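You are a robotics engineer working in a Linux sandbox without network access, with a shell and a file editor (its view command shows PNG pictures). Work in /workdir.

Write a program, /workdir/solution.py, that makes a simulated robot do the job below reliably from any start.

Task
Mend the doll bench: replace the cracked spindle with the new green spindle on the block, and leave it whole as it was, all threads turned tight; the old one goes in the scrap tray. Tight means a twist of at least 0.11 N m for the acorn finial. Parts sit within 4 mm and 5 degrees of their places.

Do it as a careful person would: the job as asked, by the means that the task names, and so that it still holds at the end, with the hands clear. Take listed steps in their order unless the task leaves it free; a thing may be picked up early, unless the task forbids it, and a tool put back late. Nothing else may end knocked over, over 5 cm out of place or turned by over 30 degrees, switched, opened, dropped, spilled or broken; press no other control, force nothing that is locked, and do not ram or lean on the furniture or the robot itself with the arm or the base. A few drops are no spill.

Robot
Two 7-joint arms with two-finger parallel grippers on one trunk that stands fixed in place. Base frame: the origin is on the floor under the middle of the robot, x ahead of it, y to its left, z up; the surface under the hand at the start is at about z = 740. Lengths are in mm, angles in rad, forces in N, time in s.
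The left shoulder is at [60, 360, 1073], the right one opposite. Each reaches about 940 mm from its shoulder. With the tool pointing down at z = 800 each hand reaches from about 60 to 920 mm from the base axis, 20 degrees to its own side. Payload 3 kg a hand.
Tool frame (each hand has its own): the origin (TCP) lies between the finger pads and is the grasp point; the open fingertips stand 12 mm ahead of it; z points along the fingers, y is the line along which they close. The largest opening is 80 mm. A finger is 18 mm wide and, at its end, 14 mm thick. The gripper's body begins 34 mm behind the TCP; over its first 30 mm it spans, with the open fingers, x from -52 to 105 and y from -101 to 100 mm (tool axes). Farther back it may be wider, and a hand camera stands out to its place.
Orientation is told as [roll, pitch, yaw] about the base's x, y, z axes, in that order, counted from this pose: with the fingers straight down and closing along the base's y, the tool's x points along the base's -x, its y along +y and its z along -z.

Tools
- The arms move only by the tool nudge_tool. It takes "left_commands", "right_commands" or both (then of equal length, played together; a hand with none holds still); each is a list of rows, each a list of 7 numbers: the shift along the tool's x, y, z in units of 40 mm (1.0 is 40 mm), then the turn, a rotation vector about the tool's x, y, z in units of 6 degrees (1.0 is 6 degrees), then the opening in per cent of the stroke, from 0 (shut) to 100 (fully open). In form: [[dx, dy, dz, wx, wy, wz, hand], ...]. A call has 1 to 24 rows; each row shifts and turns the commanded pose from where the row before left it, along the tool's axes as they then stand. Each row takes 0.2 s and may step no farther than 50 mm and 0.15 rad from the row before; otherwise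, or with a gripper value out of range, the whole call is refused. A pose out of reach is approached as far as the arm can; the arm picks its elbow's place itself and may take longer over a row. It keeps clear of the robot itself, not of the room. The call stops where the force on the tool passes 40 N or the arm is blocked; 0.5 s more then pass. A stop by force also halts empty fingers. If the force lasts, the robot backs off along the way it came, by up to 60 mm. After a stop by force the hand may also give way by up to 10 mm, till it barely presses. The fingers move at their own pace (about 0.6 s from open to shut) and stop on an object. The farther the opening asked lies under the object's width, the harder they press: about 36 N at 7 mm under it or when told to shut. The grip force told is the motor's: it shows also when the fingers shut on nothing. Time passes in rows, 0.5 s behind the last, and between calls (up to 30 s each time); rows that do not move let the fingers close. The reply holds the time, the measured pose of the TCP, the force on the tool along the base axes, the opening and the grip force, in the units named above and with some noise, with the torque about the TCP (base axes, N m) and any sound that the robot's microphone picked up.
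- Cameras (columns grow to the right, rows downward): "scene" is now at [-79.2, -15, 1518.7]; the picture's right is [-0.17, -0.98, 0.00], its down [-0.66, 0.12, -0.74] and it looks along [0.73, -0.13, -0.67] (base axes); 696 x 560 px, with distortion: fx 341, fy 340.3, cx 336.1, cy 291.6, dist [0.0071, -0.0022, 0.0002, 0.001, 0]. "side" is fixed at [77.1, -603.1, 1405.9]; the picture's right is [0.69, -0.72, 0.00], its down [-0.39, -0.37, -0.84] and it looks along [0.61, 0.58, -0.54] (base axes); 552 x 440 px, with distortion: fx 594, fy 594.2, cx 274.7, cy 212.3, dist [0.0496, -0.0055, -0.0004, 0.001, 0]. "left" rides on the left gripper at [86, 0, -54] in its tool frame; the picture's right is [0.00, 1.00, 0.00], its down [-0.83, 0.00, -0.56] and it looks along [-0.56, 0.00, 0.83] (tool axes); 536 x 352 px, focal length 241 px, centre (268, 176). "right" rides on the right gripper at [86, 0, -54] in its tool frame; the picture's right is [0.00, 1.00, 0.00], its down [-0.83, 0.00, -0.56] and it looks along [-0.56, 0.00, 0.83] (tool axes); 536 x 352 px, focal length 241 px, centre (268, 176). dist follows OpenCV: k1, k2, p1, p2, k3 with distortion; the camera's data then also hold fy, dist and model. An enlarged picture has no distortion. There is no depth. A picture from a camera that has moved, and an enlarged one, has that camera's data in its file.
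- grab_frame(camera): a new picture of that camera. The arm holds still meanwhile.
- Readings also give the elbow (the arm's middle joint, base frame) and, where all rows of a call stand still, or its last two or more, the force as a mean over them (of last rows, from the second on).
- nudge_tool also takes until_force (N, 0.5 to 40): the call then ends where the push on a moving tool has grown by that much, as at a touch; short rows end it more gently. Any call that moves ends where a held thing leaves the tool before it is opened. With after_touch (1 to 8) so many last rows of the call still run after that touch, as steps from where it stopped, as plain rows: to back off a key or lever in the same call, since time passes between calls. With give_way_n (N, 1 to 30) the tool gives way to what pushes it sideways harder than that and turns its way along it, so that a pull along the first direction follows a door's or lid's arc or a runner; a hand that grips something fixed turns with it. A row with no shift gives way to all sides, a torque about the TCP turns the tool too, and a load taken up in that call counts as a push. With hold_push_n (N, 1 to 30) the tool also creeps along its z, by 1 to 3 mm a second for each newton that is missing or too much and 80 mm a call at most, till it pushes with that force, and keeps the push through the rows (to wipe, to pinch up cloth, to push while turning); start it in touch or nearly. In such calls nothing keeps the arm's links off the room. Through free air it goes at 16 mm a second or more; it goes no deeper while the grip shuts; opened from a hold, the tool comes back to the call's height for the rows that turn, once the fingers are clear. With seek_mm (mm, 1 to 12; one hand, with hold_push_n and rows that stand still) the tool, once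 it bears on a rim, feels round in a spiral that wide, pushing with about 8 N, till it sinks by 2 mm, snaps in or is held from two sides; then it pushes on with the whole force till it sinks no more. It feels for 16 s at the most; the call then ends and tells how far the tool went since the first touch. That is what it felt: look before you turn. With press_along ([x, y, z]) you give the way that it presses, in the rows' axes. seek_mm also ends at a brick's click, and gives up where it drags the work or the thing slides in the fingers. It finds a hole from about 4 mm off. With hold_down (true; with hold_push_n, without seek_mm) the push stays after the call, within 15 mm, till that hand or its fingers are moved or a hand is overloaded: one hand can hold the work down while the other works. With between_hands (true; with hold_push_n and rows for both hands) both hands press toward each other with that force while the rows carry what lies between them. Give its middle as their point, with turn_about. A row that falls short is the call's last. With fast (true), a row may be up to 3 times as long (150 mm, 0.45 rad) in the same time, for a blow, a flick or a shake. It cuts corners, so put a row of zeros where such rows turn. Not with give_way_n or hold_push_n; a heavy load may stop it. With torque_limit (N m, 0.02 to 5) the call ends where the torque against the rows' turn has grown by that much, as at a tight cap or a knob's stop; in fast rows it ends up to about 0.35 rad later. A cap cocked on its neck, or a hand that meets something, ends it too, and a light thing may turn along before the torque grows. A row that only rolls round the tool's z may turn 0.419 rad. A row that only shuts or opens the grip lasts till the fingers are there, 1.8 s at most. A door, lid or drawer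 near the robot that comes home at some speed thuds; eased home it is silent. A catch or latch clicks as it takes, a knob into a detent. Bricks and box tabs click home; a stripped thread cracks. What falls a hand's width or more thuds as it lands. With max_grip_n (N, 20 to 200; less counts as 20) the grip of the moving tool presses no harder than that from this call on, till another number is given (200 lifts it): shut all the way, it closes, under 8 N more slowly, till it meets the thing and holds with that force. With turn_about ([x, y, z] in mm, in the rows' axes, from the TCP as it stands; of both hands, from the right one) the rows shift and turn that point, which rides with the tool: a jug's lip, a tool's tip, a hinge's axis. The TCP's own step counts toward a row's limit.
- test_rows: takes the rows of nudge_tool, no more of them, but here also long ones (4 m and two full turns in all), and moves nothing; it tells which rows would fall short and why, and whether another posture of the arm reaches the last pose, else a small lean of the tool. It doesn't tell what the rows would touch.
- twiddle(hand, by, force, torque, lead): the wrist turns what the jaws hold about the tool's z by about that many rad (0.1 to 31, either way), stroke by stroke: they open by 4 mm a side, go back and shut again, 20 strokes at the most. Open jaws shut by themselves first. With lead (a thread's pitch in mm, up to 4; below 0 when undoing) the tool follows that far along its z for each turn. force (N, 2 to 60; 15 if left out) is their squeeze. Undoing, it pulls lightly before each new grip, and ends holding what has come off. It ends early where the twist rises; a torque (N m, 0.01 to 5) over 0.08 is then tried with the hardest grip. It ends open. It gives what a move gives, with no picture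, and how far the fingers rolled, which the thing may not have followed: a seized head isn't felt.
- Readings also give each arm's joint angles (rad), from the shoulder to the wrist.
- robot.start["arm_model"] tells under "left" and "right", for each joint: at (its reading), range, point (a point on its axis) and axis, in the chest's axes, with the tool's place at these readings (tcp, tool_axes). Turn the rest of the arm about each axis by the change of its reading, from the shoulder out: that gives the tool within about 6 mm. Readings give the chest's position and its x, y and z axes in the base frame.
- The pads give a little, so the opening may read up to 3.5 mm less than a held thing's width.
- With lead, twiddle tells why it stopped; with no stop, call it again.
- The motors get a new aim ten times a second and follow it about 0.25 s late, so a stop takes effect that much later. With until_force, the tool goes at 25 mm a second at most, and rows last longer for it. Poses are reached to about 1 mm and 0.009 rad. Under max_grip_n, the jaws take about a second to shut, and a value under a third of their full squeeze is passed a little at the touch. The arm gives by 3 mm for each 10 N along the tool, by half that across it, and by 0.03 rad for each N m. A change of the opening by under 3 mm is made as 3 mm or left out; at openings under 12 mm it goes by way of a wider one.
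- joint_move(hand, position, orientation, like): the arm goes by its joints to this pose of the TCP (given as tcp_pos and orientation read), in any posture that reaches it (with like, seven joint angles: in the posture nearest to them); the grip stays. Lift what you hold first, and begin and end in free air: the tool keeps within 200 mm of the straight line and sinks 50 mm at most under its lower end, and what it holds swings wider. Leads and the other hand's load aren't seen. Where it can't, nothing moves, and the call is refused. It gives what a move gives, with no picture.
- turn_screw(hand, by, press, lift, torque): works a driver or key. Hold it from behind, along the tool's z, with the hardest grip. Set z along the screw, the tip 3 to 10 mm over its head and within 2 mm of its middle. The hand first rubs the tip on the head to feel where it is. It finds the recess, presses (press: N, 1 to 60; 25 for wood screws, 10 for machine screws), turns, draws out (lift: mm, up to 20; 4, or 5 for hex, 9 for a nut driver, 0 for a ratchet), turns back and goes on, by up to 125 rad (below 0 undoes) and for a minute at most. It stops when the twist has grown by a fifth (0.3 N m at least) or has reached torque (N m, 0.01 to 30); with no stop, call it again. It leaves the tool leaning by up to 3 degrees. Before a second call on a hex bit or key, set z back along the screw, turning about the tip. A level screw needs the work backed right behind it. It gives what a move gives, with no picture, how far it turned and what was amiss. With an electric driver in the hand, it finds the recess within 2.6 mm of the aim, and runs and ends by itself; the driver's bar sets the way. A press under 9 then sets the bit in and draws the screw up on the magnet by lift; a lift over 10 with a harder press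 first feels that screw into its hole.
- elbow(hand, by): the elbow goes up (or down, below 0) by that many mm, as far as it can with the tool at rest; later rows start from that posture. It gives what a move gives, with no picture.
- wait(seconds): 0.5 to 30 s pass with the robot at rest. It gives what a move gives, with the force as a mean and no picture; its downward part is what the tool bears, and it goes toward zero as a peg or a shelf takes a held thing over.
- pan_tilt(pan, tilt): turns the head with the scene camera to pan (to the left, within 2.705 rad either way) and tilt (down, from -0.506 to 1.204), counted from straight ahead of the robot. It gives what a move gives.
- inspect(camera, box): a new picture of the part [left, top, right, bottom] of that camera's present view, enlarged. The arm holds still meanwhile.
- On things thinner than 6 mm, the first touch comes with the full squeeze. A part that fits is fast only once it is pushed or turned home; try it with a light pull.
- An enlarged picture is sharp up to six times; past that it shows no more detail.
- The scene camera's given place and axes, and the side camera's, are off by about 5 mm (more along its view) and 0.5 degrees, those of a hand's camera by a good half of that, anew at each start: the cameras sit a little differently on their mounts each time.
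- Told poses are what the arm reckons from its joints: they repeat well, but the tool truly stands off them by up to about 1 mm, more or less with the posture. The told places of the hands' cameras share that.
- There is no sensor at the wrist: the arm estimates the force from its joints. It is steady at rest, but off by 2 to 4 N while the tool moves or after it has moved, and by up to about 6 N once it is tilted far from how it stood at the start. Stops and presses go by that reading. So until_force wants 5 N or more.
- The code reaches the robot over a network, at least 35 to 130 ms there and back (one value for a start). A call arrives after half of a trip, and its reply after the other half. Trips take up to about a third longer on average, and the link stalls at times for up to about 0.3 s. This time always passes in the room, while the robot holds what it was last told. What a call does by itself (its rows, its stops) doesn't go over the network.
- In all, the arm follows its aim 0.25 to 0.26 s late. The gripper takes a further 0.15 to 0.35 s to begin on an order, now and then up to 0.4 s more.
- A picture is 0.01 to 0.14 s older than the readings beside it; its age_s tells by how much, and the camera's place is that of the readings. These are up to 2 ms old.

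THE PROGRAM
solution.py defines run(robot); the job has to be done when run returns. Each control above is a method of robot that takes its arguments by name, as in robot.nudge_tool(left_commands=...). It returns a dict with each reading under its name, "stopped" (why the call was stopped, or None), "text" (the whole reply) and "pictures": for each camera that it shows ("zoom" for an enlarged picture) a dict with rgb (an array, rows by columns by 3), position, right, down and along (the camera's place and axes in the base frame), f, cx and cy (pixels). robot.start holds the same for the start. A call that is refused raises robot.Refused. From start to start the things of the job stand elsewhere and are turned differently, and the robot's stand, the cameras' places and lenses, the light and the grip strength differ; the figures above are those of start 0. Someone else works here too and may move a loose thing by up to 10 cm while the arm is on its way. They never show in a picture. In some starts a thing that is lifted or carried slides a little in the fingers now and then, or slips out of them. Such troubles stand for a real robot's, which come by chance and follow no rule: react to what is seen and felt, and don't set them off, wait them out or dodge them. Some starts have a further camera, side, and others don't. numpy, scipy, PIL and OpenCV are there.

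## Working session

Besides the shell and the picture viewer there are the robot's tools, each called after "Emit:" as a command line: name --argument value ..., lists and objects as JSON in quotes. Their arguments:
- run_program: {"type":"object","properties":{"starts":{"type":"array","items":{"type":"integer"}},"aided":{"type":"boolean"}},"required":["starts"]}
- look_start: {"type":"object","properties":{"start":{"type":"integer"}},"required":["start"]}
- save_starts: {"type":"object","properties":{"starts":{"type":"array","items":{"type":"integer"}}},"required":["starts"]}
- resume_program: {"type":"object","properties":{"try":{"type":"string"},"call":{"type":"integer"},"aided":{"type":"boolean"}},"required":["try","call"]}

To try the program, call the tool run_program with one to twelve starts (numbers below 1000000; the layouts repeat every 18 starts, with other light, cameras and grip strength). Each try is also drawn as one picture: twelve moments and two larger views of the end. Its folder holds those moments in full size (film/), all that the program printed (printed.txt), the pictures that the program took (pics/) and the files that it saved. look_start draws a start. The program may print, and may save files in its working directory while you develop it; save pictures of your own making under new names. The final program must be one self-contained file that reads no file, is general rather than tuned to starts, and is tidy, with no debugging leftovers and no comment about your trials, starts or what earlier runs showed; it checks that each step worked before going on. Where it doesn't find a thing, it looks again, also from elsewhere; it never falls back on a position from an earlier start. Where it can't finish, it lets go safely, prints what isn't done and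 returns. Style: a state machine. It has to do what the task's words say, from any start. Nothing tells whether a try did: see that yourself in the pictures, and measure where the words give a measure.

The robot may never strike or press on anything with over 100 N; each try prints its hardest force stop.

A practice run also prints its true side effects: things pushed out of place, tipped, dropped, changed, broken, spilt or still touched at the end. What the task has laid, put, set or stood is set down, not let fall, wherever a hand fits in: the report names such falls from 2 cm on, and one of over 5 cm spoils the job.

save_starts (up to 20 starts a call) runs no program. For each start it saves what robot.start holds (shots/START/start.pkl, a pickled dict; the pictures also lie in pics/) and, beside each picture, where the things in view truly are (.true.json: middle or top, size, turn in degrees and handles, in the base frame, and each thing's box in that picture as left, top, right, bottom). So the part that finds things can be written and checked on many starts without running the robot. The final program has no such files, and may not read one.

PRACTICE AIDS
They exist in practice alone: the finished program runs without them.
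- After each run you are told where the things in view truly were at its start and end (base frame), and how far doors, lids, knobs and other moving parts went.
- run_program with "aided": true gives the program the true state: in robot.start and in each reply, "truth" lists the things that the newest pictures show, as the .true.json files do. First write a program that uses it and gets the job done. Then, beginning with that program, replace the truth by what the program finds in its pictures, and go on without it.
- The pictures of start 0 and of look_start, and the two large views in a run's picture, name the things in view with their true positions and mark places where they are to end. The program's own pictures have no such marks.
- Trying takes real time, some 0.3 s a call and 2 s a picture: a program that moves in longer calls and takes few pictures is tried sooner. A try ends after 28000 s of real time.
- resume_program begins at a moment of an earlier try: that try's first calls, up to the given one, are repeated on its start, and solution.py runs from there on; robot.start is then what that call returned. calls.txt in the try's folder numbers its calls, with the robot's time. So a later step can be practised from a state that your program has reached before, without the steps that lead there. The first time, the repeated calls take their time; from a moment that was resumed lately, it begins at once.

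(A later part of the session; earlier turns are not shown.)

```bash
cd /workdir; R=$(ls -d runs/* | tail -1); echo $R; awk '/^[0-9]/{split($5,p,","); split($8,f,","); if(($12>5 && $12<25 && $13>5 && p[3]+0<965) || $14=="stopped") printf "%s%s z%s F%s %s| ", $1,$3,p[3]+0,f[3]+0,($14=="stopped"?"STOP":""); next}{print "\n"substr($0,1,170)}' $R/log.txt
```

```text
runs/015_start9

[-0.136, -0.756, -0.262, 2.395, -0.178, 1.487, -0.318]
9r z823.8 F-2 | 10r z814.3 F4 | 11r z802.2 F0.6 | 12r z790.9 F0.6 | 13r z778 F2 | 14r z763.8 F-0.3 | 15r z758.6 F10.4 | 
   cracked s [480,289,746] -94/92
17r z832 F-0.2 | 
   cracked s [479,289,819] -94/92
19r z899.6 F0.6 | 20r z762.1 F4.7 | 
   cracked s [623,149,750] -173/92; scrap tra [626,142,756] -80/0
29r z842.3 F0 | 30r z857.5 F-0.5 | 31r z901.2 F-0.9 | 36r z915.8 F-0.5 | 39r z904.5 F2 | 40r z902.8 F5.3 | 41r z900.6 F7.7 | 42r z898.6 F9.6 | 43r z896.4 F11.4 | 44r z893.5 F11.2 | 45r z893.5 F18 | 46r z893.5 F25.1 | 
   doll benc [562,-111,841] -125/0; green spi [618,-88,857] -125/0; green spi [598,-116,857] -125/0; green spi [579,-143,857] -67/1; green spi [559,-171,857] -125/0
52r z755.4 F-0.3 | 55r z961.2 F0.1 | 57r z942.8 F-0.4 STOP| 
   doll benc [562,-111,841] -125/0; spindle r [589,-129,907] -125/0; yellow cr [465,80,760] -90/0
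63r z763.6 F-0.5 | 68r z936.8 F1.7 | 69r z935.8 F4.5 | 
   doll benc [561,-110,841] -125/0; spindle r [588,-128,907] -125/0; yellow cr [588,-129,933] -125/0
77r z755.8 F0.2 | 82r z960.7 F1.1 | 83r z959.3 F0.7 | 84r z957.3 F1.5 | 85r z956.3 F3.4 | 86r z953 F-1.3 | 87r z953 F4 | 88r z952.8 F9.2 | 
  >  [538.0, -201.0, 952.0] rel -10.0 tilt 0 bench -125.0 Tz -0.03

  > 0 [537.0, -201.0, 952.0] rel 80.0 tilt 0 bench -125.0 Tz 0.26

  > 1 [538.0, -202.0, 951.0] rel 170.0 tilt 0 bench -125.0 Tz 0.03

  > 2 [538.0, -201.0, 950.0] rel -101.0 tilt 0 bench -125.0 Tz 0.16
```

```bash
cd /workdir; ls; ls dev runs; cat dev/lib0.py
```

```text
dev
pics
runs
shots
solution.py
start0
summ.py
dev:
e1.py
e10.py
e11.py
e2.py
e3.py
e4.py
e5.py
e6.py
e7.py
e8.py
e9.py
lib0.py
mont.py
rect.py

runs:
002_start9
003_start9
004_start9
005_start9
006_start8
007_start8
008_start9
009_start9
010_start10
010_start4
010_start9
011_start9
012_start9
013_start9
014_start9
015_start9
import numpy as np, time, pickle
from scipy.spatial.transform import Rotation as Rot
R0=np.diag([-1.,1,-1])
def rz(a): return Rot.from_euler('z',a).as_matrix()
def ry(a): return Rot.from_euler('y',a).as_matrix()
def rx(a): return Rot.from_euler('x',a).as_matrix()
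def down(yaw,tilt=0.): return rz(yaw)@R0@ry(tilt)
D=np.radians
class Bot:
    def __init__(s,robot):
        s.r=robot; s.cmd={'left':None,'right':None}; s.log=[]; s.n=0; s.last=robot.start; s.truth=robot.start.get('truth'); s.grip={h:min(100,robot.start[h+'_gripper_width']/0.8) for h in('left','right')}
    def call(s,name,show=True,**k):
        r=getattr(s.r,name)(**k); s.n+=1
        if 'right_tcp_pos' in r or 'left_tcp_pos' in r: s.last={**s.last,**r}
        if name in('twiddle','joint_move') or k.get('hold_push_n') or k.get('give_way_n') or r['stopped'] or 'out of reach' in r['text']: s.cmd[k.get('hand') or ('left' if 'left_commands' in k else 'right')]=None; s.lost=True
        else: s.lost=False
        if r.get('truth'): s.truth=r['truth']
        if show:
            h=k.get('hand') or ('left' if 'left_commands' in k else 'right')
            extra=[l for l in r['text'].split('\n') if not l.startswith(('left_','right_','chest','head','time_s','right joints','left joints'))]
            L=s.last
            if name not in('grab_frame','inspect'): s.log.append(' '.join(map(str,(s.n,name[:5],h[0],L['time_s'],L[h+'_tcp_pos'],L[h+'_orientation'],'F',L[h+'_wrist_force'],'Tz',L[h+'_wrist_torque'][2],'w',L[h+'_gripper_width'],L[h+'_finger_force'],(r['stopped'] or '')[:70],[e[:110] for e in extra if not e.startswith('stopped')] or ''))).replace(', ',','))
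            s.flush()
        return r
    def pose(s,h):
        return np.array(s.last[h+'_tcp_pos']),Rot.from_euler('xyz',s.last[h+'_orientation']).as_matrix()@R0
    def aim(s,h): return s.cmd[h] or s.pose(h)
    def rows(s,h,p,R,step=40,astep=0.13,grip=None,frm=None):
        p0,Ra=frm or s.aim(h)
        if R is None: R=Ra
        rv=Rot.from_matrix(Ra.T@R).as_rotvec(); d=np.array(p,float)-p0
        n=max(1,int(np.ceil(np.linalg.norm(d)/step)),int(np.ceil(np.linalg.norm(rv)/astep)))
        g=s.grip[h] if grip is None else grip
        out=[]
        for i in range(n):
            Ri=Ra@Rot.from_rotvec(rv*i/n).as_matrix()
            out.append([*map(float,Ri.T@d/n/40),*map(float,np.degrees(rv/n)/6),float(g)])
        return out
    def move(s,h,p,R=None,step=40,astep=0.13,grip=None,still=0,**k):
        if R is None: R=s.aim(h)[1]
        rows=s.rows(h,p,R,step,astep,grip)
        if grip is not None: s.grip[h]=grip
        rows+=[[0]*6+[s.grip[h]]]*still
        for i in range(0,len(rows),24):
            r=s.call('nudge_tool',**{h+'_commands':rows[i:i+24]},**k)
            if s.lost: break
        else: s.cmd[h]=(np.array(p,float),R)
        return r
    def shift(s,h,d,**k): return s.move(h,s.aim(h)[0]+np.array(d,float),**k)
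    def jaws(s,h,g,n=1,**k):
        s.grip[h]=g
        return s.call('nudge_tool',**{h+'_commands':[[0]*6+[g]]*n},**k)
    def thing(s,name): return [t for t in s.truth if t['name']==name]
    def show(s,*keys):
        s.log.append('   '+'; '.join(f"{t['name'][:9]} {[int(x) for x in t['centre']]} {t['yaw']:.0f}/{t['tilt']}" for t in s.truth if 'centre' in t and any(k in t['name'] for k in keys)).replace(', ',',')); s.flush()
    def flush(s):
        open('log.txt','w').write('\n'.join(s.log)+'\n')

Z=np.array([0,0,1.])
def frame(b):
    t=b.thing('doll bench seat')[0]; psi=D(t['yaw'])
    u=np.array([np.cos(psi),np.sin(psi),0]); v=np.array([-u[1],u[0],0]); O=np.array(t['centre'])+32.5*v; O[2]=0
    return O,u,v,psi

def look_from(b,h,cam,target,yaw=None):
    d=np.array(target,float)-cam; d/=np.linalg.norm(d)
    az=np.arctan2(d[1],d[0]) if yaw is None else yaw
    el=np.arctan2(d[0]*np.cos(az)+d[1]*np.sin(az),-d[2])
    R=down(az,-(el-D(34.2)))
    b.move(h,cam-R@np.array([86,0,-54.]),R)
def zoom(b,h,pts,name):
    p,R=b.pose(h); c=p+R@np.array([86,0,-54.]); Q=(np.array(pts,float)-c)@R
    z=Q@[-0.5618,0,0.8273]; x=Q[:,1]/z*241.3+268; y=(Q@[-0.8273,0,-0.5618])/z*241.3+176
    box=[int(max(0,x.min())),int(max(0,y.min())),int(min(536,x.max()+1)),int(min(352,y.max()+1))]
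    r=b.call('inspect',camera=h,box=box)
    pickle.dump(r['pictures']['zoom'],open(name+'.pkl','wb'))
def stroke(b,h,ang,dz=0.,op=42,n=1,**k):
    w=-np.degrees(ang)/4/6
    rows=([[0]*6+[0]]+[[0,0,0,0,0,w,0]]*4+[[0]*6+[0]]+[[0]*6+[op]]+[[0,0,0,0,0,-w,op]]*4+[[0,0,-dz/40,0,0,0,op]])*n
    c=b.aim(h); b.grip[h]=op
    r=b.call('nudge_tool',**{h+'_commands':rows},**k)
    if not b.lost: b.cmd[h]=(c[0]+Z*dz*n,c[1])
    return r
def acorn(b,A,tag=''):
    b.call('grab_frame',camera='right')
    t=min(b.thing('acorn finial'),key=lambda t:np.linalg.norm(np.array(t['centre'][:2])-A[:2])); s=b.thing('doll bench seat')[0]
    b.log.append(f"  > {tag} {t['centre']} rel {(t['yaw']-s['yaw']+180)%360-180} tilt {t['tilt']} bench {s['yaw']} Tz {b.last['right_wrist_torque'][2]}");b.flush()
def long_stroke(b,h,ang,dz=0.,op=38,n=1,**k):
    m=int(np.ceil(abs(ang)/0.41)); w=-np.degrees(ang)/m/6
    c=b.aim(h); b.grip[h]=op
    for i in range(n):
        b.call('nudge_tool',**{h+'_commands':[[0]*6+[0]]+[[0,0,0,0,0,w,0]]*m+[[0]*6+[0]]+[[0]*6+[op]]},**k)
        if b.lost: return
        b.call('nudge_tool',**{h+'_commands':[[0,0,-dz/40/m,0,0,-w,op]]*m})
    b.cmd[h]=(c[0]+Z*dz*n,c[1])
def spin(b,h,yaw_from,yaw_to):
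    p=b.aim(h)[0]; m=int(np.ceil(abs(yaw_to-yaw_from)/0.41)); w=-np.degrees(yaw_to-yaw_from)/m/6
    b.call('nudge_tool',**{h+'_commands':[[0,0,0,0,0,w,b.grip[h]]]*m}); b.cmd[h]=(p,down(yaw_to))
def shot(b,name,h='right',box=None):
    r=b.call('inspect',camera=h,box=box) if box else b.call('grab_frame',camera=h)
    pic=r['pictures']['zoom' if box else h]
    pickle.dump(dict(pic,truth=b.truth,pose=b.pose(h) if h!='scene' else None),open(name+'.pkl','wb'))
```

```bash
cd /workdir; cat dev/e11.py; cat dev/rect.py; cat dev/mont.py; ls shots/0 shots/0/pics; cat shots/0/pics/000_scene.true.json | head -150
```

```text
def run(robot):
    b=Bot(robot); h='right'; b.grip[h]=0
    b.shift(h,[0,0,60]); shot(b,'sp_up'); b.shift(h,[0,0,120])
    b.shift('left',[0,0,15]); O,u,v,psi=frame(b); th=psi+np.pi; C=O+17*u
    b.shift('left',-70*v); b.shift('left',[-60,150,200])
    b.call('joint_move',hand='left',position=[350,520,1200],orientation=[0,0,0],like=[0,-0.6,0,2.3,0,1.3,0])
    b.log.append(str(b.last['left_joint angles']))
    F=np.array([540,290,744.]); d=np.array([1.,0,0]); yaw=D(179); L=87
    a0=D(35); tcp=lambda a:F-d*L*np.sin(a)+Z*L*np.cos(a)
    b.move(h,tcp(a0)+Z*240,down(yaw,a0)); b.move(h,tcp(a0)+Z*10); b.move(h,tcp(a0)-Z*2,step=3,max_grip_n=20)
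    for a,t in((45,30),(55,22),(65,15),(75,8),(83,0)):
        b.move(h,tcp(D(a))-Z*2,down(yaw,D(t)),step=5)
    shot(b,'sp_piv'); b.show('crack')
    b.shift(h,[0,0,80]); shot(b,'sp_piv_up'); b.show('crack')
    T=np.array([625,142,0.]); ty=D(-80); e=np.array([np.cos(ty),np.sin(ty),0])
    b.move(h,T-35*e+900*Z,down(ty+np.pi)); b.move(h,T-35*e+760*Z,step=10); b.jaws(h,30); b.shift(h,[0,0,100]); shot(b,'tray'); b.show('crack','tray')
    b.move(h,T+1050*Z)
    S=np.array([587.6,-417.3,0.])
    b.move(h,S+1050*Z,down(D(20)),grip=35); b.move(h,S+900*Z); shot(b,'new_over'); b.move(h,S+841*Z); b.jaws(h,0,max_grip_n=200)
    b.shift(h,[0,0,15],step=4)
    b.move(h,S+900*Z); shot(b,'new_up'); shot(b,'new_up_zoom',box=[218,140,318,300])
    C=np.array([578.7,-143,0])
    b.move(h,S+1070*Z); b.move(h,C+1070*Z,down(th)); b.move(h,C+915*Z); shot(b,'new_pre'); shot(b,'new_pre_zoom',box=[218,120,318,220])
    b.move(h,C+903*Z,step=3)
    for k in range(7): b.shift(h,[0,0,-3])
    b.jaws(h,35); b.move(h,C+1000*Z); shot(b,'new_in'); b.show('seat','green sp')
    O=C-17*u
    for nm,zg,z0,park in(('rail',915,901,[469.4,-339.5]),('crest',938,913,[465,80])):
        b.move(h,[*park,1030],down(D(90)),grip=50); zt=740+zg-z0
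        b.move(h,[*park,zt]); b.jaws(h,0); b.move(h,[*park,1030]); b.move(h,O+1030*Z,down(th))
        b.move(h,O+(zg+46)*Z); shot(b,nm+'_pre2'); b.move(h,O+(zg-4)*Z,step=2,until_force=8); b.jaws(h,50); b.move(h,O+1030*Z); shot(b,nm+'_on'); b.show('seat','crest','rail')
    P=np.array([599,-311,0]); A=O+88*u
    b.move(h,P+1030*Z,down(D(62))); b.move(h,P+820*Z); shot(b,'ac_over'); b.move(h,P+756*Z); b.jaws(h,0,max_grip_n=20); b.move(h,P+1030*Z)
    b.move(h,A+1030*Z,down(th)); b.move(h,A+985*Z); shot(b,'ac_pre'); b.move(h,A+962*Z)
    for k in range(6): b.shift(h,[0,0,-2])
    b.jaws(h,38); b.move(h,A+957*Z); acorn(b,A)
    y0=np.arctan2(A[1]+360,A[0]-60)+D(180); spin(b,h,th,y0)
    for i in range(3): long_stroke(b,h,D(-270)); acorn(b,A,i)
import pickle,numpy as np,cv2
def rect(c,O,a,b,ar,br,s,grid=10):
    A,B=np.meshgrid(np.arange(ar[0],ar[1],1/s),np.arange(br[1],br[0],-1/s))
    P=O+A[...,None]*a+B[...,None]*b-c['position']
    z=P@c['along']; x=P@c['right']/z*c['f']+c['cx']; y=P@c['down']/z*c['f']+c['cy']
    w=cv2.remap(np.ascontiguousarray(c['rgb'][...,::-1]),x.astype('f4'),y.astype('f4'),cv2.INTER_CUBIC)
    o=w.copy()
    for k in range(int(np.ceil(ar[0]/grid))*grid,ar[1],grid):
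        X=int((k-ar[0])*s); cv2.line(o,(X,0),(X,9999),(255,0,255),1); cv2.putText(w,str(k),(X+1,10),0,0.35,(0,0,255))
    for k in range(int(np.ceil(br[0]/grid))*grid,br[1],grid):
        Y=int((br[1]-k)*s); cv2.line(o,(0,Y),(9999,Y),(255,0,255),1); cv2.putText(w,str(k),(1,Y-1),0,0.35,(0,0,255))
    return cv2.addWeighted(w,0.7,o,0.3,0)
def hs(ims):
    h=max(i.shape[0] for i in ims); return np.hstack([np.pad(i,((0,h-i.shape[0]),(0,4),(0,0))) for i in ims])
import sys
from PIL import Image
out,cols=sys.argv[1],int(sys.argv[2]); fs=sys.argv[3:]
ims=[Image.open(f).convert('RGB') for f in fs]
w=max(i.width for i in ims);h=max(i.height for i in ims)
W=Image.new('RGB',(w*cols,h*((len(ims)+cols-1)//cols)))
for i,m in enumerate(ims): W.paste(m,((i%cols)*w,(i//cols)*h))
W.save(out)
shots/0:
pics
start.pkl

shots/0/pics:
000_left.json
000_left.png
000_left.true.json
000_right.json
000_right.png
000_right.true.json
000_scene.json
000_scene.png
000_scene.true.json
000_side.json
000_side.png
000_side.true.json
{"time_s": 0.0, "things": [{"name": "doll bench seat", "centre": [657.0, -183.0, 841.0], "size": [210.0, 95.0, 201.0], "yaw": -39.0, "tilt": 0, "foot_top_z": [740.0, 941.0], "box": [316, 257, 376, 337]}, {"name": "green spindle", "centre": [638.0, -126.0, 857.0], "size": [14.0, 14.0, 108.0], "yaw": -39.0, "tilt": 0, "foot_top_z": [803.0, 911.0], "box": [328, 284, 332, 303]}, {"name": "green spindle", "centre": [665.0, -147.0, 857.0], "size": [14.0, 14.0, 108.0], "yaw": -39.0, "tilt": 0, "foot_top_z": [803.0, 911.0], "box": [334, 277, 338, 297]}, {"name": "green spindle", "centre": [636.0, -427.0, 806.0], "size": [14.0, 14.0, 108.0], "yaw": -113.0, "tilt": 0, "foot_top_z": [752.0, 860.0], "box": [423, 279, 431, 303]}, {"name": "green spindle", "centre": [717.0, -190.0, 857.0],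 "size": [14.0, 14.0, 108.0], "yaw": -39.0, "tilt": 0, "foot_top_z": [803.0, 911.0], "box": [344, 263, 349, 283]}, {"name": "spindle rail", "centre": [678.0, -158.0, 907.0], "size": [206.0, 22.0, 12.0], "yaw": -39.0, "tilt": 0, "foot_top_z": [901.0, 913.0], "box": [316, 249, 358, 292]}, {"name": "yellow crest board", "centre": [678.0, -158.0, 933.0], "size": [206.0, 18.0, 40.0], "yaw": -39.0, "tilt": 0, "foot_top_z": [913.0, 953.0], "box": [317, 244, 357, 288]}, {"name": "acorn finial", "centre": [610.0, -103.0, 946.0], "size": [24.0, 24.0, 31.0], "yaw": -39.0, "tilt": 0, "foot_top_z": [931.0, 962.0], "box": [318, 270, 327, 282]}, {"name": "acorn finial", "centre": [746.0, -214.0, 946.0], "size": [24.0, 24.0, 31.0], "yaw": -39.0, "tilt": 0, "foot_top_z": [931.0, 962.0], "box": [349, 237, 357, 248]}, {"name": "cracked spindle", "centre": [691.0, -169.0, 857.0], "size": [14.0, 14.0, 108.0], "yaw": -39.0, "tilt": 0, "foot_top_z": [803.0, 911.0], "box": [339, 270, 344, 290]}, {"name": "doll scrap", "top": [668.0, 129.0, 744.0], "size": [154.0, 104.0], "yaw": -57.0}, {"name": "scrap tray", "centre": [668.0, 129.0, 756.0], "size": [160.0, 110.0, 32.0], "yaw": -57.0, "tilt": 0, "foot_top_z": [740.0, 772.0], "box": [212, 296, 277, 346]}]}
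```

```bash
cd /workdir; python3 dev/mont.py /tmp/m0.png 2 start0/pics/000_scene.png start0/pics/000_side.png start0/pics/000_left.png start0/pics/000_right.png; python3 - <<'E'
import pickle,numpy as np,cv2
names='sp_up sp_piv sp_piv_up tray new_over new_up new_up_zoom new_pre new_pre_zoom new_in rail_pre2 rail_on crest_pre2 crest_on ac_over ac_pre'.split()
ims=[]
for n in names:
    d=pickle.load(open(f'runs/015_start9/{n}.pkl','rb'))
    im=cv2.resize(np.ascontiguousarray(d['rgb'][...,::-1]),(536,352))
    cv2.putText(im,n+' '+str(d['rgb'].shape),(5,15),0,0.5,(0,0,255),1)
    ims.append(im)
cv2.imwrite('/tmp/m1.png',np.vstack([np.hstack(ims[i:i+3]) for i in (0,3,6)]))
ims+= [ims[0]*0]*2
cv2.imwrite('/tmp/m2.png',np.vstack([np.hstack(ims[i:i+3]) for i in (9,12,15)]))
E
```

```text
(no output)
```

View /tmp/m0.png

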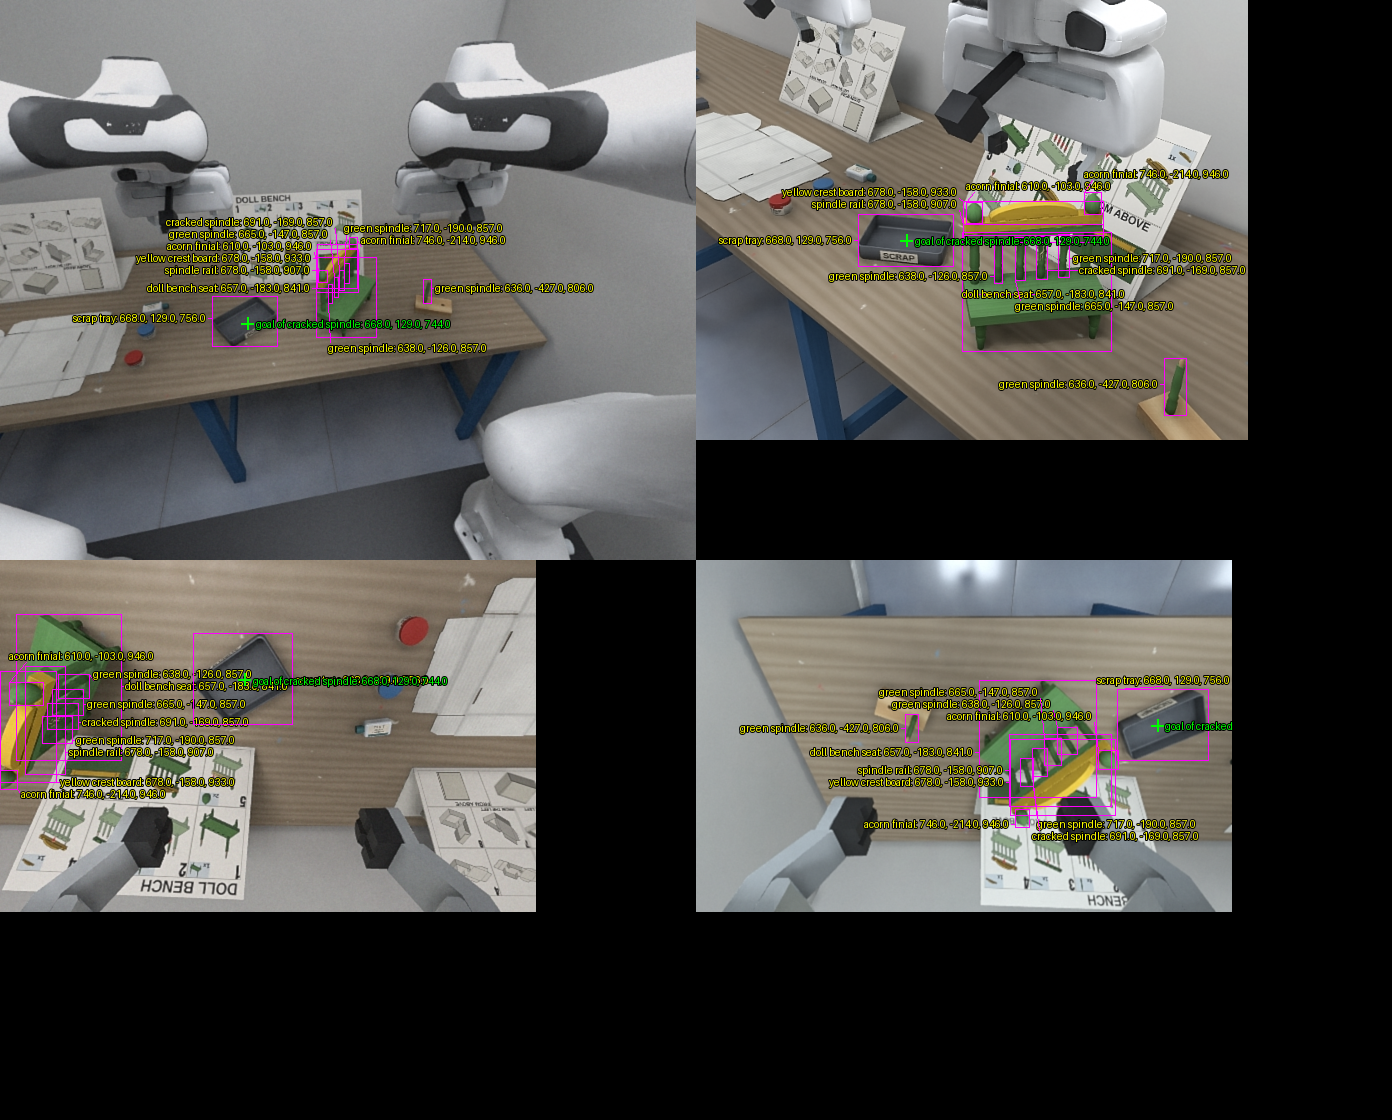

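View /tmp/m1.png

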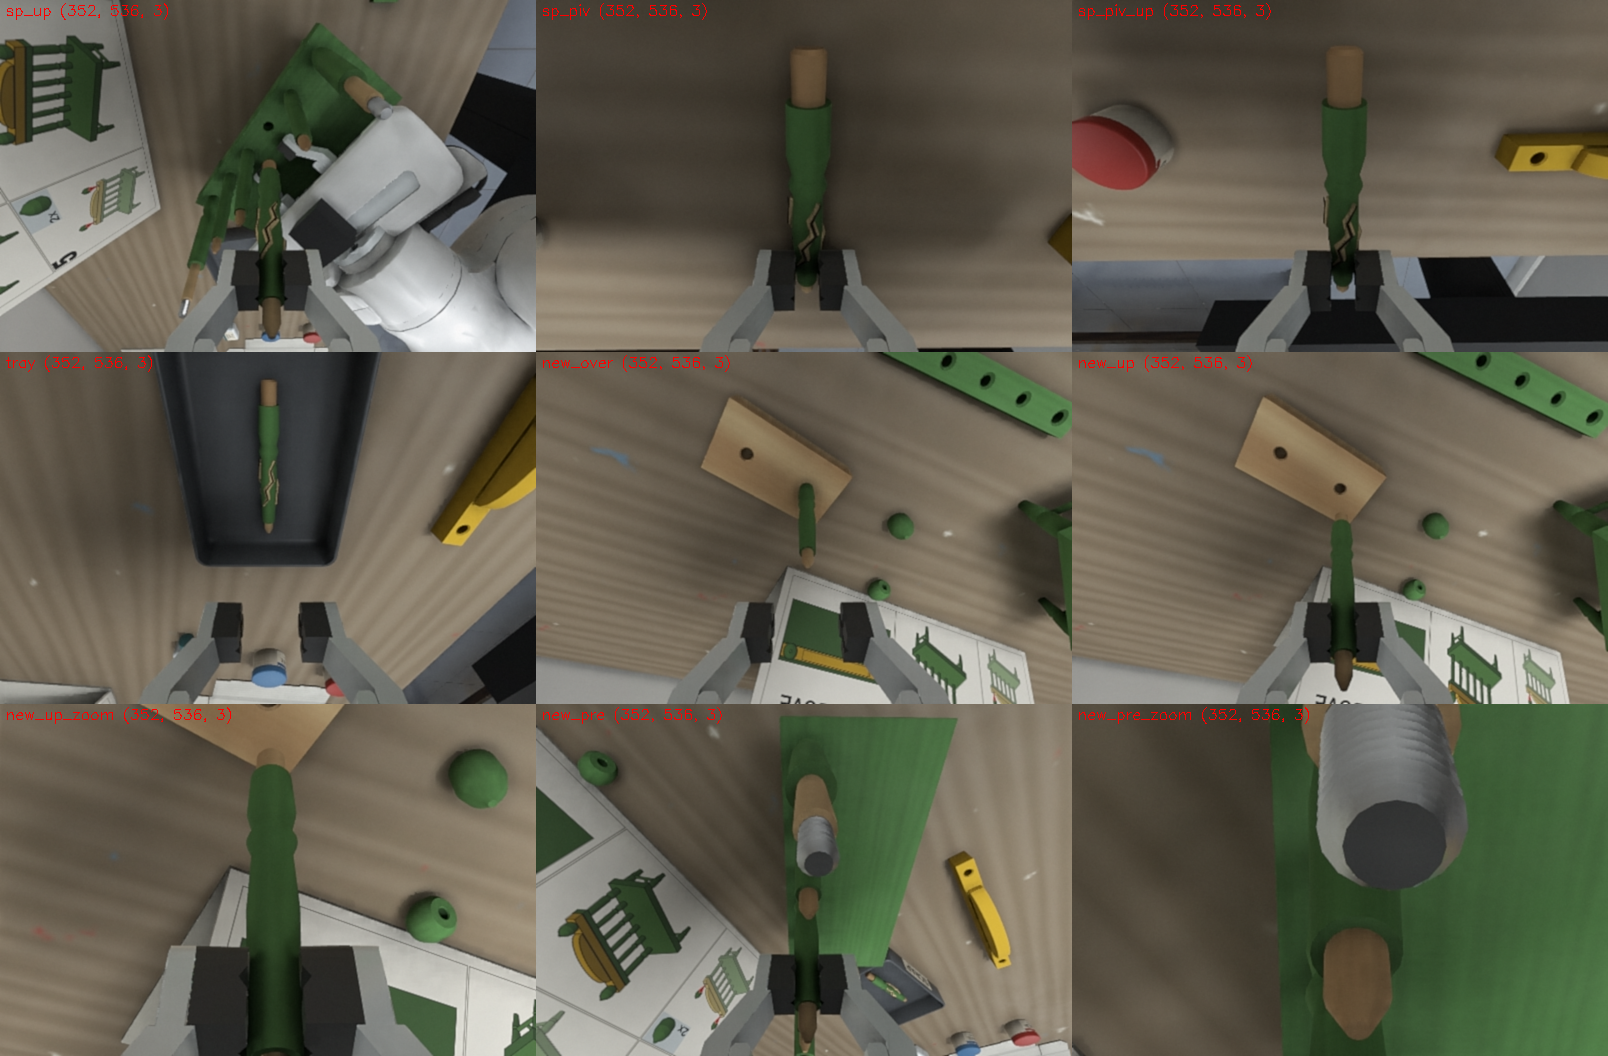

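View /tmp/m2.png

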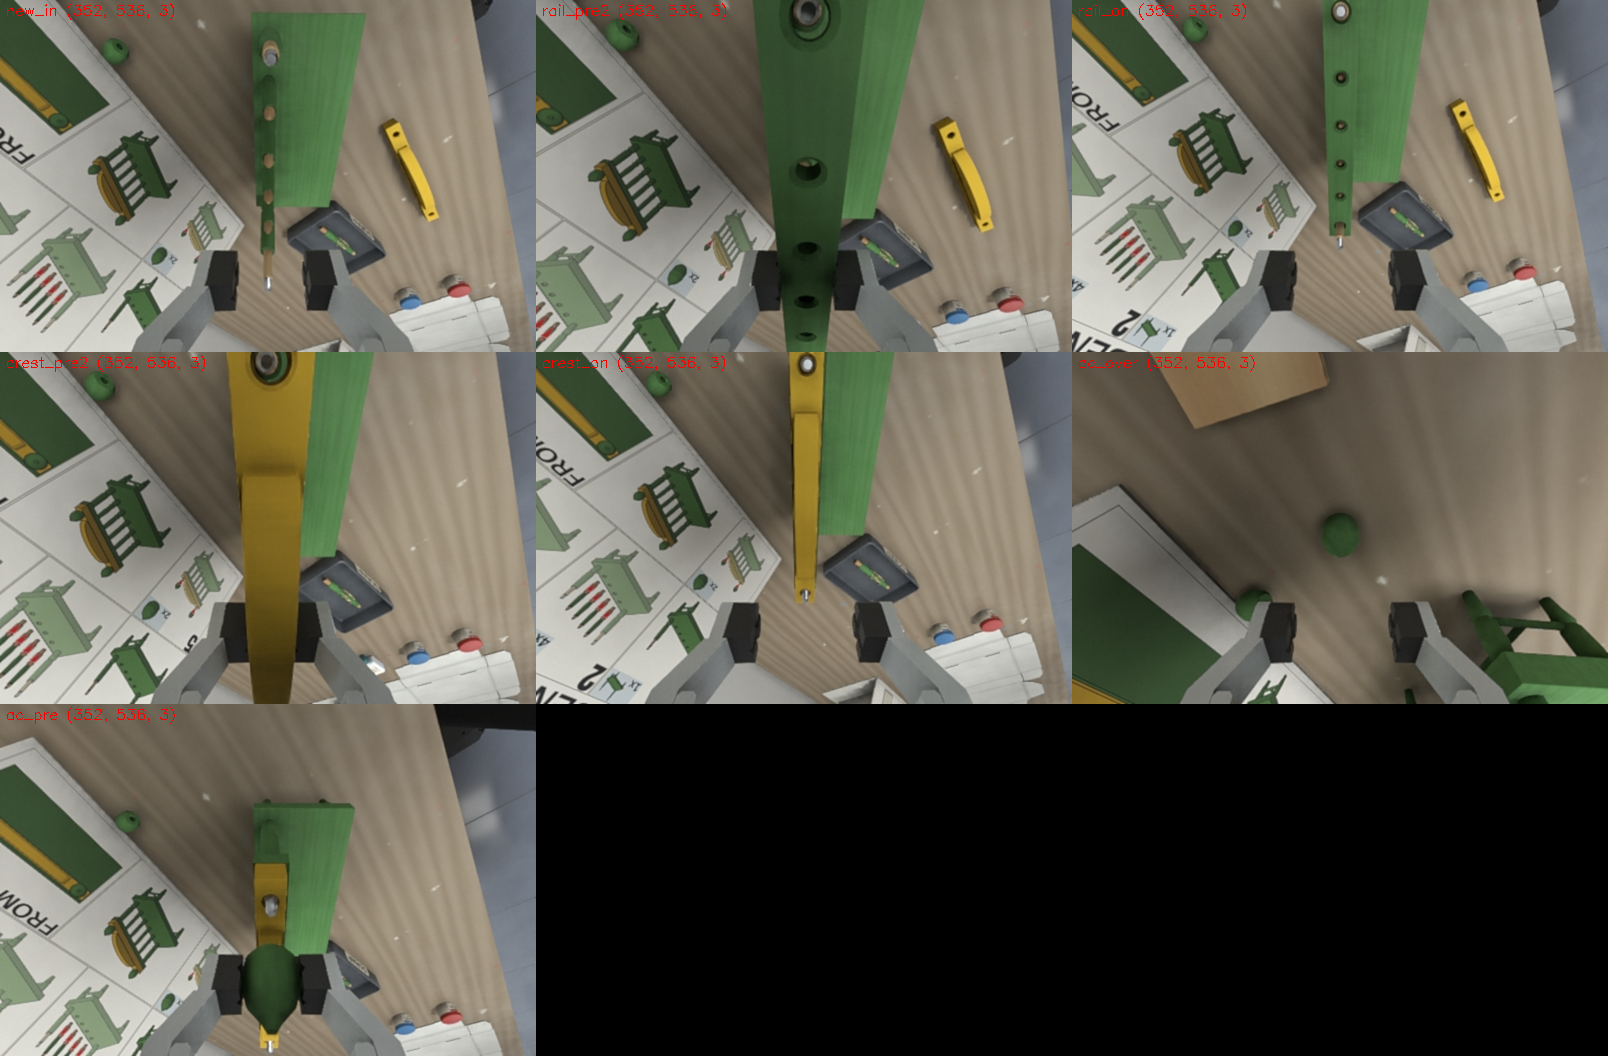

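```bash
cd /workdir; python3 - <<'E'
import pickle,numpy as np,cv2,json,glob
ims=[]
for s in range(18):
    st=pickle.load(open(f'shots/{s}/start.pkl','rb'))
    pics=st['pictures']
    th={}
    for f in glob.glob(f'shots/{s}/pics/*.true.json'):
        for t in json.load(open(f))['things']:
            if 'centre' in t: th[(t['name'],tuple(t['centre']))]=t
    seat=[t for t in th.values() if t['name']=='doll bench seat']
    tray=[t for t in th.values() if t['name']=='scrap tray']
    sp=[t for t in th.values() if t['name']=='green spindle' and t['centre'][2]<830]
    oth=[(t['name'],t['centre'],t['size'],t['yaw']) for t in th.values() if t['name'] not in('doll bench seat','scrap tray','green spindle','spindle rail','yellow crest board','acorn finial','cracked spindle')]
    print(s,list(pics),[(t['centre'],t['yaw']) for t in seat],[(t['centre'][:2],t['yaw']) for t in tray],[(t['centre'][:2],t['yaw']) for t in sp],oth,st['left_tcp_pos'],st['right_tcp_pos'])
    c=pics['scene']
    X,Y=np.meshgrid(np.arange(1150,300,-3.),np.arange(700,-800,-3.),indexing='ij')
    P=np.stack([X,Y,X*0+740],-1)-np.array(c['position'])
    z=P@c['along']; x=P@c['right']/z*c['f']+c['cx']; y=P@c['down']/z*c['f']+c['cy']
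    w=cv2.remap(np.ascontiguousarray(c['rgb'][...,::-1]),x.astype('f4'),y.astype('f4'),cv2.INTER_CUBIC)
    cv2.putText(w,str(s),(5,20),0,0.7,(0,0,255),2)
    ims.append(w)
ims+=[w*0]*2
cv2.imwrite('/tmp/m1.png',np.vstack([np.hstack(ims[i:i+4]) for i in range(0,20,4)]))
E
```

```text
0 ['scene', 'right', 'left', 'side'] [([657.0, -183.0, 841.0], -39.0)] [([668.0, 129.0], -57.0)] [([636.0, -427.0], -113.0)] [] [578.3, 174.4, 1145.3] [460.4, -318.8, 1166.4]
1 ['scene', 'right', 'left', 'side'] [([570.0, -192.0, 841.0], -81.0)] [] [([658.0, -365.0], -80.0)] [('block', [662.0, -393.0, 752.0], [110.0, 60.0, 25.0], -80.0)] [485.2, 14.2, 1179.1] [430.3, -377.3, 1126.4]
2 ['scene', 'right', 'left', 'side'] [([665.0, -176.0, 841.0], -53.0)] [([657.0, 92.0], -79.0)] [([609.0, -466.0], -54.0)] [('block', [625.0, -489.0, 752.0], [110.0, 60.0, 25.0], -54.0)] [407.5, 49.6, 1108.7] [537.2, -326.1, 1137.1]
3 ['scene', 'right', 'left', 'side'] [([677.0, -32.0, 841.0], -133.0)] [([691.0, 202.0], -129.0)] [([682.0, -189.0], -95.0)] [] [531.1, 244.8, 1162.6] [491.4, -227.7, 1208.3]
4 ['scene', 'right', 'left', 'side'] [([595.0, -128.0, 841.0], -34.0)] [([571.0, 107.0], 154.0)] [([539.0, -293.0], -78.0)] [('block', [545.0, -320.0, 752.0], [110.0, 60.0, 25.0], -78.0)] [567.8, 112.6, 1179.7] [548.1, -355.0, 1142.1]
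5 ['scene', 'right', 'left', 'side'] [([617.0, -216.0, 841.0], -71.0)] [] [([737.0, -410.0], -95.0)] [] [485.2, 10.8, 1197.0] [430.9, -342.6, 1145.7]
6 ['scene', 'right', 'left', 'side'] [([648.0, -252.0, 841.0], -39.0)] [] [([698.0, -437.0], -51.0)] [('block', [716.0, -459.0, 752.0], [110.0, 60.0, 25.0], -51.0)] [333.4, 42.7, 1165.1] [529.1, -423.5, 1126.0]
7 ['scene', 'right', 'left', 'side'] [([722.0, -269.0, 841.0], -151.0)] [] [([748.0, -467.0], -119.0)] [] [484.9, 11.3, 1122.5] [412.0, -426.3, 1140.8]
8 ['scene', 'right', 'left', 'side'] [([737.0, -203.0, 841.0], -99.0)] [] [([789.0, -402.0], -69.0)] [] [333.6, 38.8, 1117.5] [450.9, -274.5, 1187.4]
9 ['scene', 'right', 'left', 'side'] [([558.0, -110.0, 841.0], -121.0)] [([625.0, 142.0], -80.0)] [([588.0, -417.0], -102.0)] [] [653.7, 112.1, 1137.2] [499.5, -302.4, 1181.2]
10 ['scene', 'right', 'left', 'side'] [([597.0, -136.0, 841.0], -117.0)] [([576.0, 98.0], -48.0)] [([509.0, -316.0], -69.0)] [('block', [519.0, -342.0, 752.0], [110.0, 60.0, 25.0], -69.0)] [557.0, 99.8, 1169.8] [460.9, -285.0, 1177.8]
11 ['scene', 'right', 'left', 'side'] [([659.0, -222.0, 841.0], -28.0)] [] [([814.0, -448.0], -86.0)] [] [332.7, 39.6, 1132.2] [516.6, -421.9, 1110.7]
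12 ['scene', 'right', 'left', 'side'] [([676.0, -241.0, 841.0], -94.0)] [([665.0, 1.0], -87.0)] [([669.0, -451.0], -113.0)] [] [485.2, -7.7, 1114.4] [466.4, -496.0, 1206.1]
13 ['scene', 'right', 'left', 'side'] [([687.0, 73.0, 841.0], -82.0)] [] [([600.0, -206.0], -80.0)] [('block', [605.0, -233.0, 752.0], [110.0, 60.0, 25.0], -80.0)] [493.6, 287.3, 1143.0] [640.3, -165.5, 1162.9]
14 ['scene', 'right', 'left', 'side'] [([693.0, -179.0, 841.0], -103.0)] [([644.0, 194.0], -114.0)] [([635.0, -367.0], -121.0)] [('block', [621.0, -391.0, 752.0], [110.0, 60.0, 25.0], -121.0)] [672.0, 130.6, 1139.5] [594.2, -343.1, 1174.5]
15 ['scene', 'right', 'left', 'side'] [([725.0, -58.0, 841.0], -131.0)] [([688.0, 216.0], -105.0)] [([626.0, -368.0], -107.0)] [('block', [618.0, -395.0, 752.0], [110.0, 60.0, 25.0], -107.0)] [509.6, 122.6, 1141.4] [580.3, -228.0, 1125.5]
16 ['scene', 'right', 'left', 'side'] [([799.0, -245.0, 841.0], -106.0)] [] [([524.0, -326.0], -94.0)] [('block', [522.0, -354.0, 752.0], [110.0, 60.0, 25.0], -94.0)] [334.7, 36.7, 1159.8] [491.0, -438.8, 1118.8]
17 ['scene', 'right', 'left', 'side'] [([551.0, -179.0, 841.0], -61.0)] [([572.0, 52.0], 128.0)] [([465.0, -377.0], -117.0)] [('block', [453.0, -402.0, 752.0], [110.0, 60.0, 25.0], -117.0), ('leaflet', [892.0, -98.0, 873.0], [420.0, 193.0, 265.0], -98.0)] [685.2, 131.1, 1112.8] [457.3, -346.5, 1114.3]
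```

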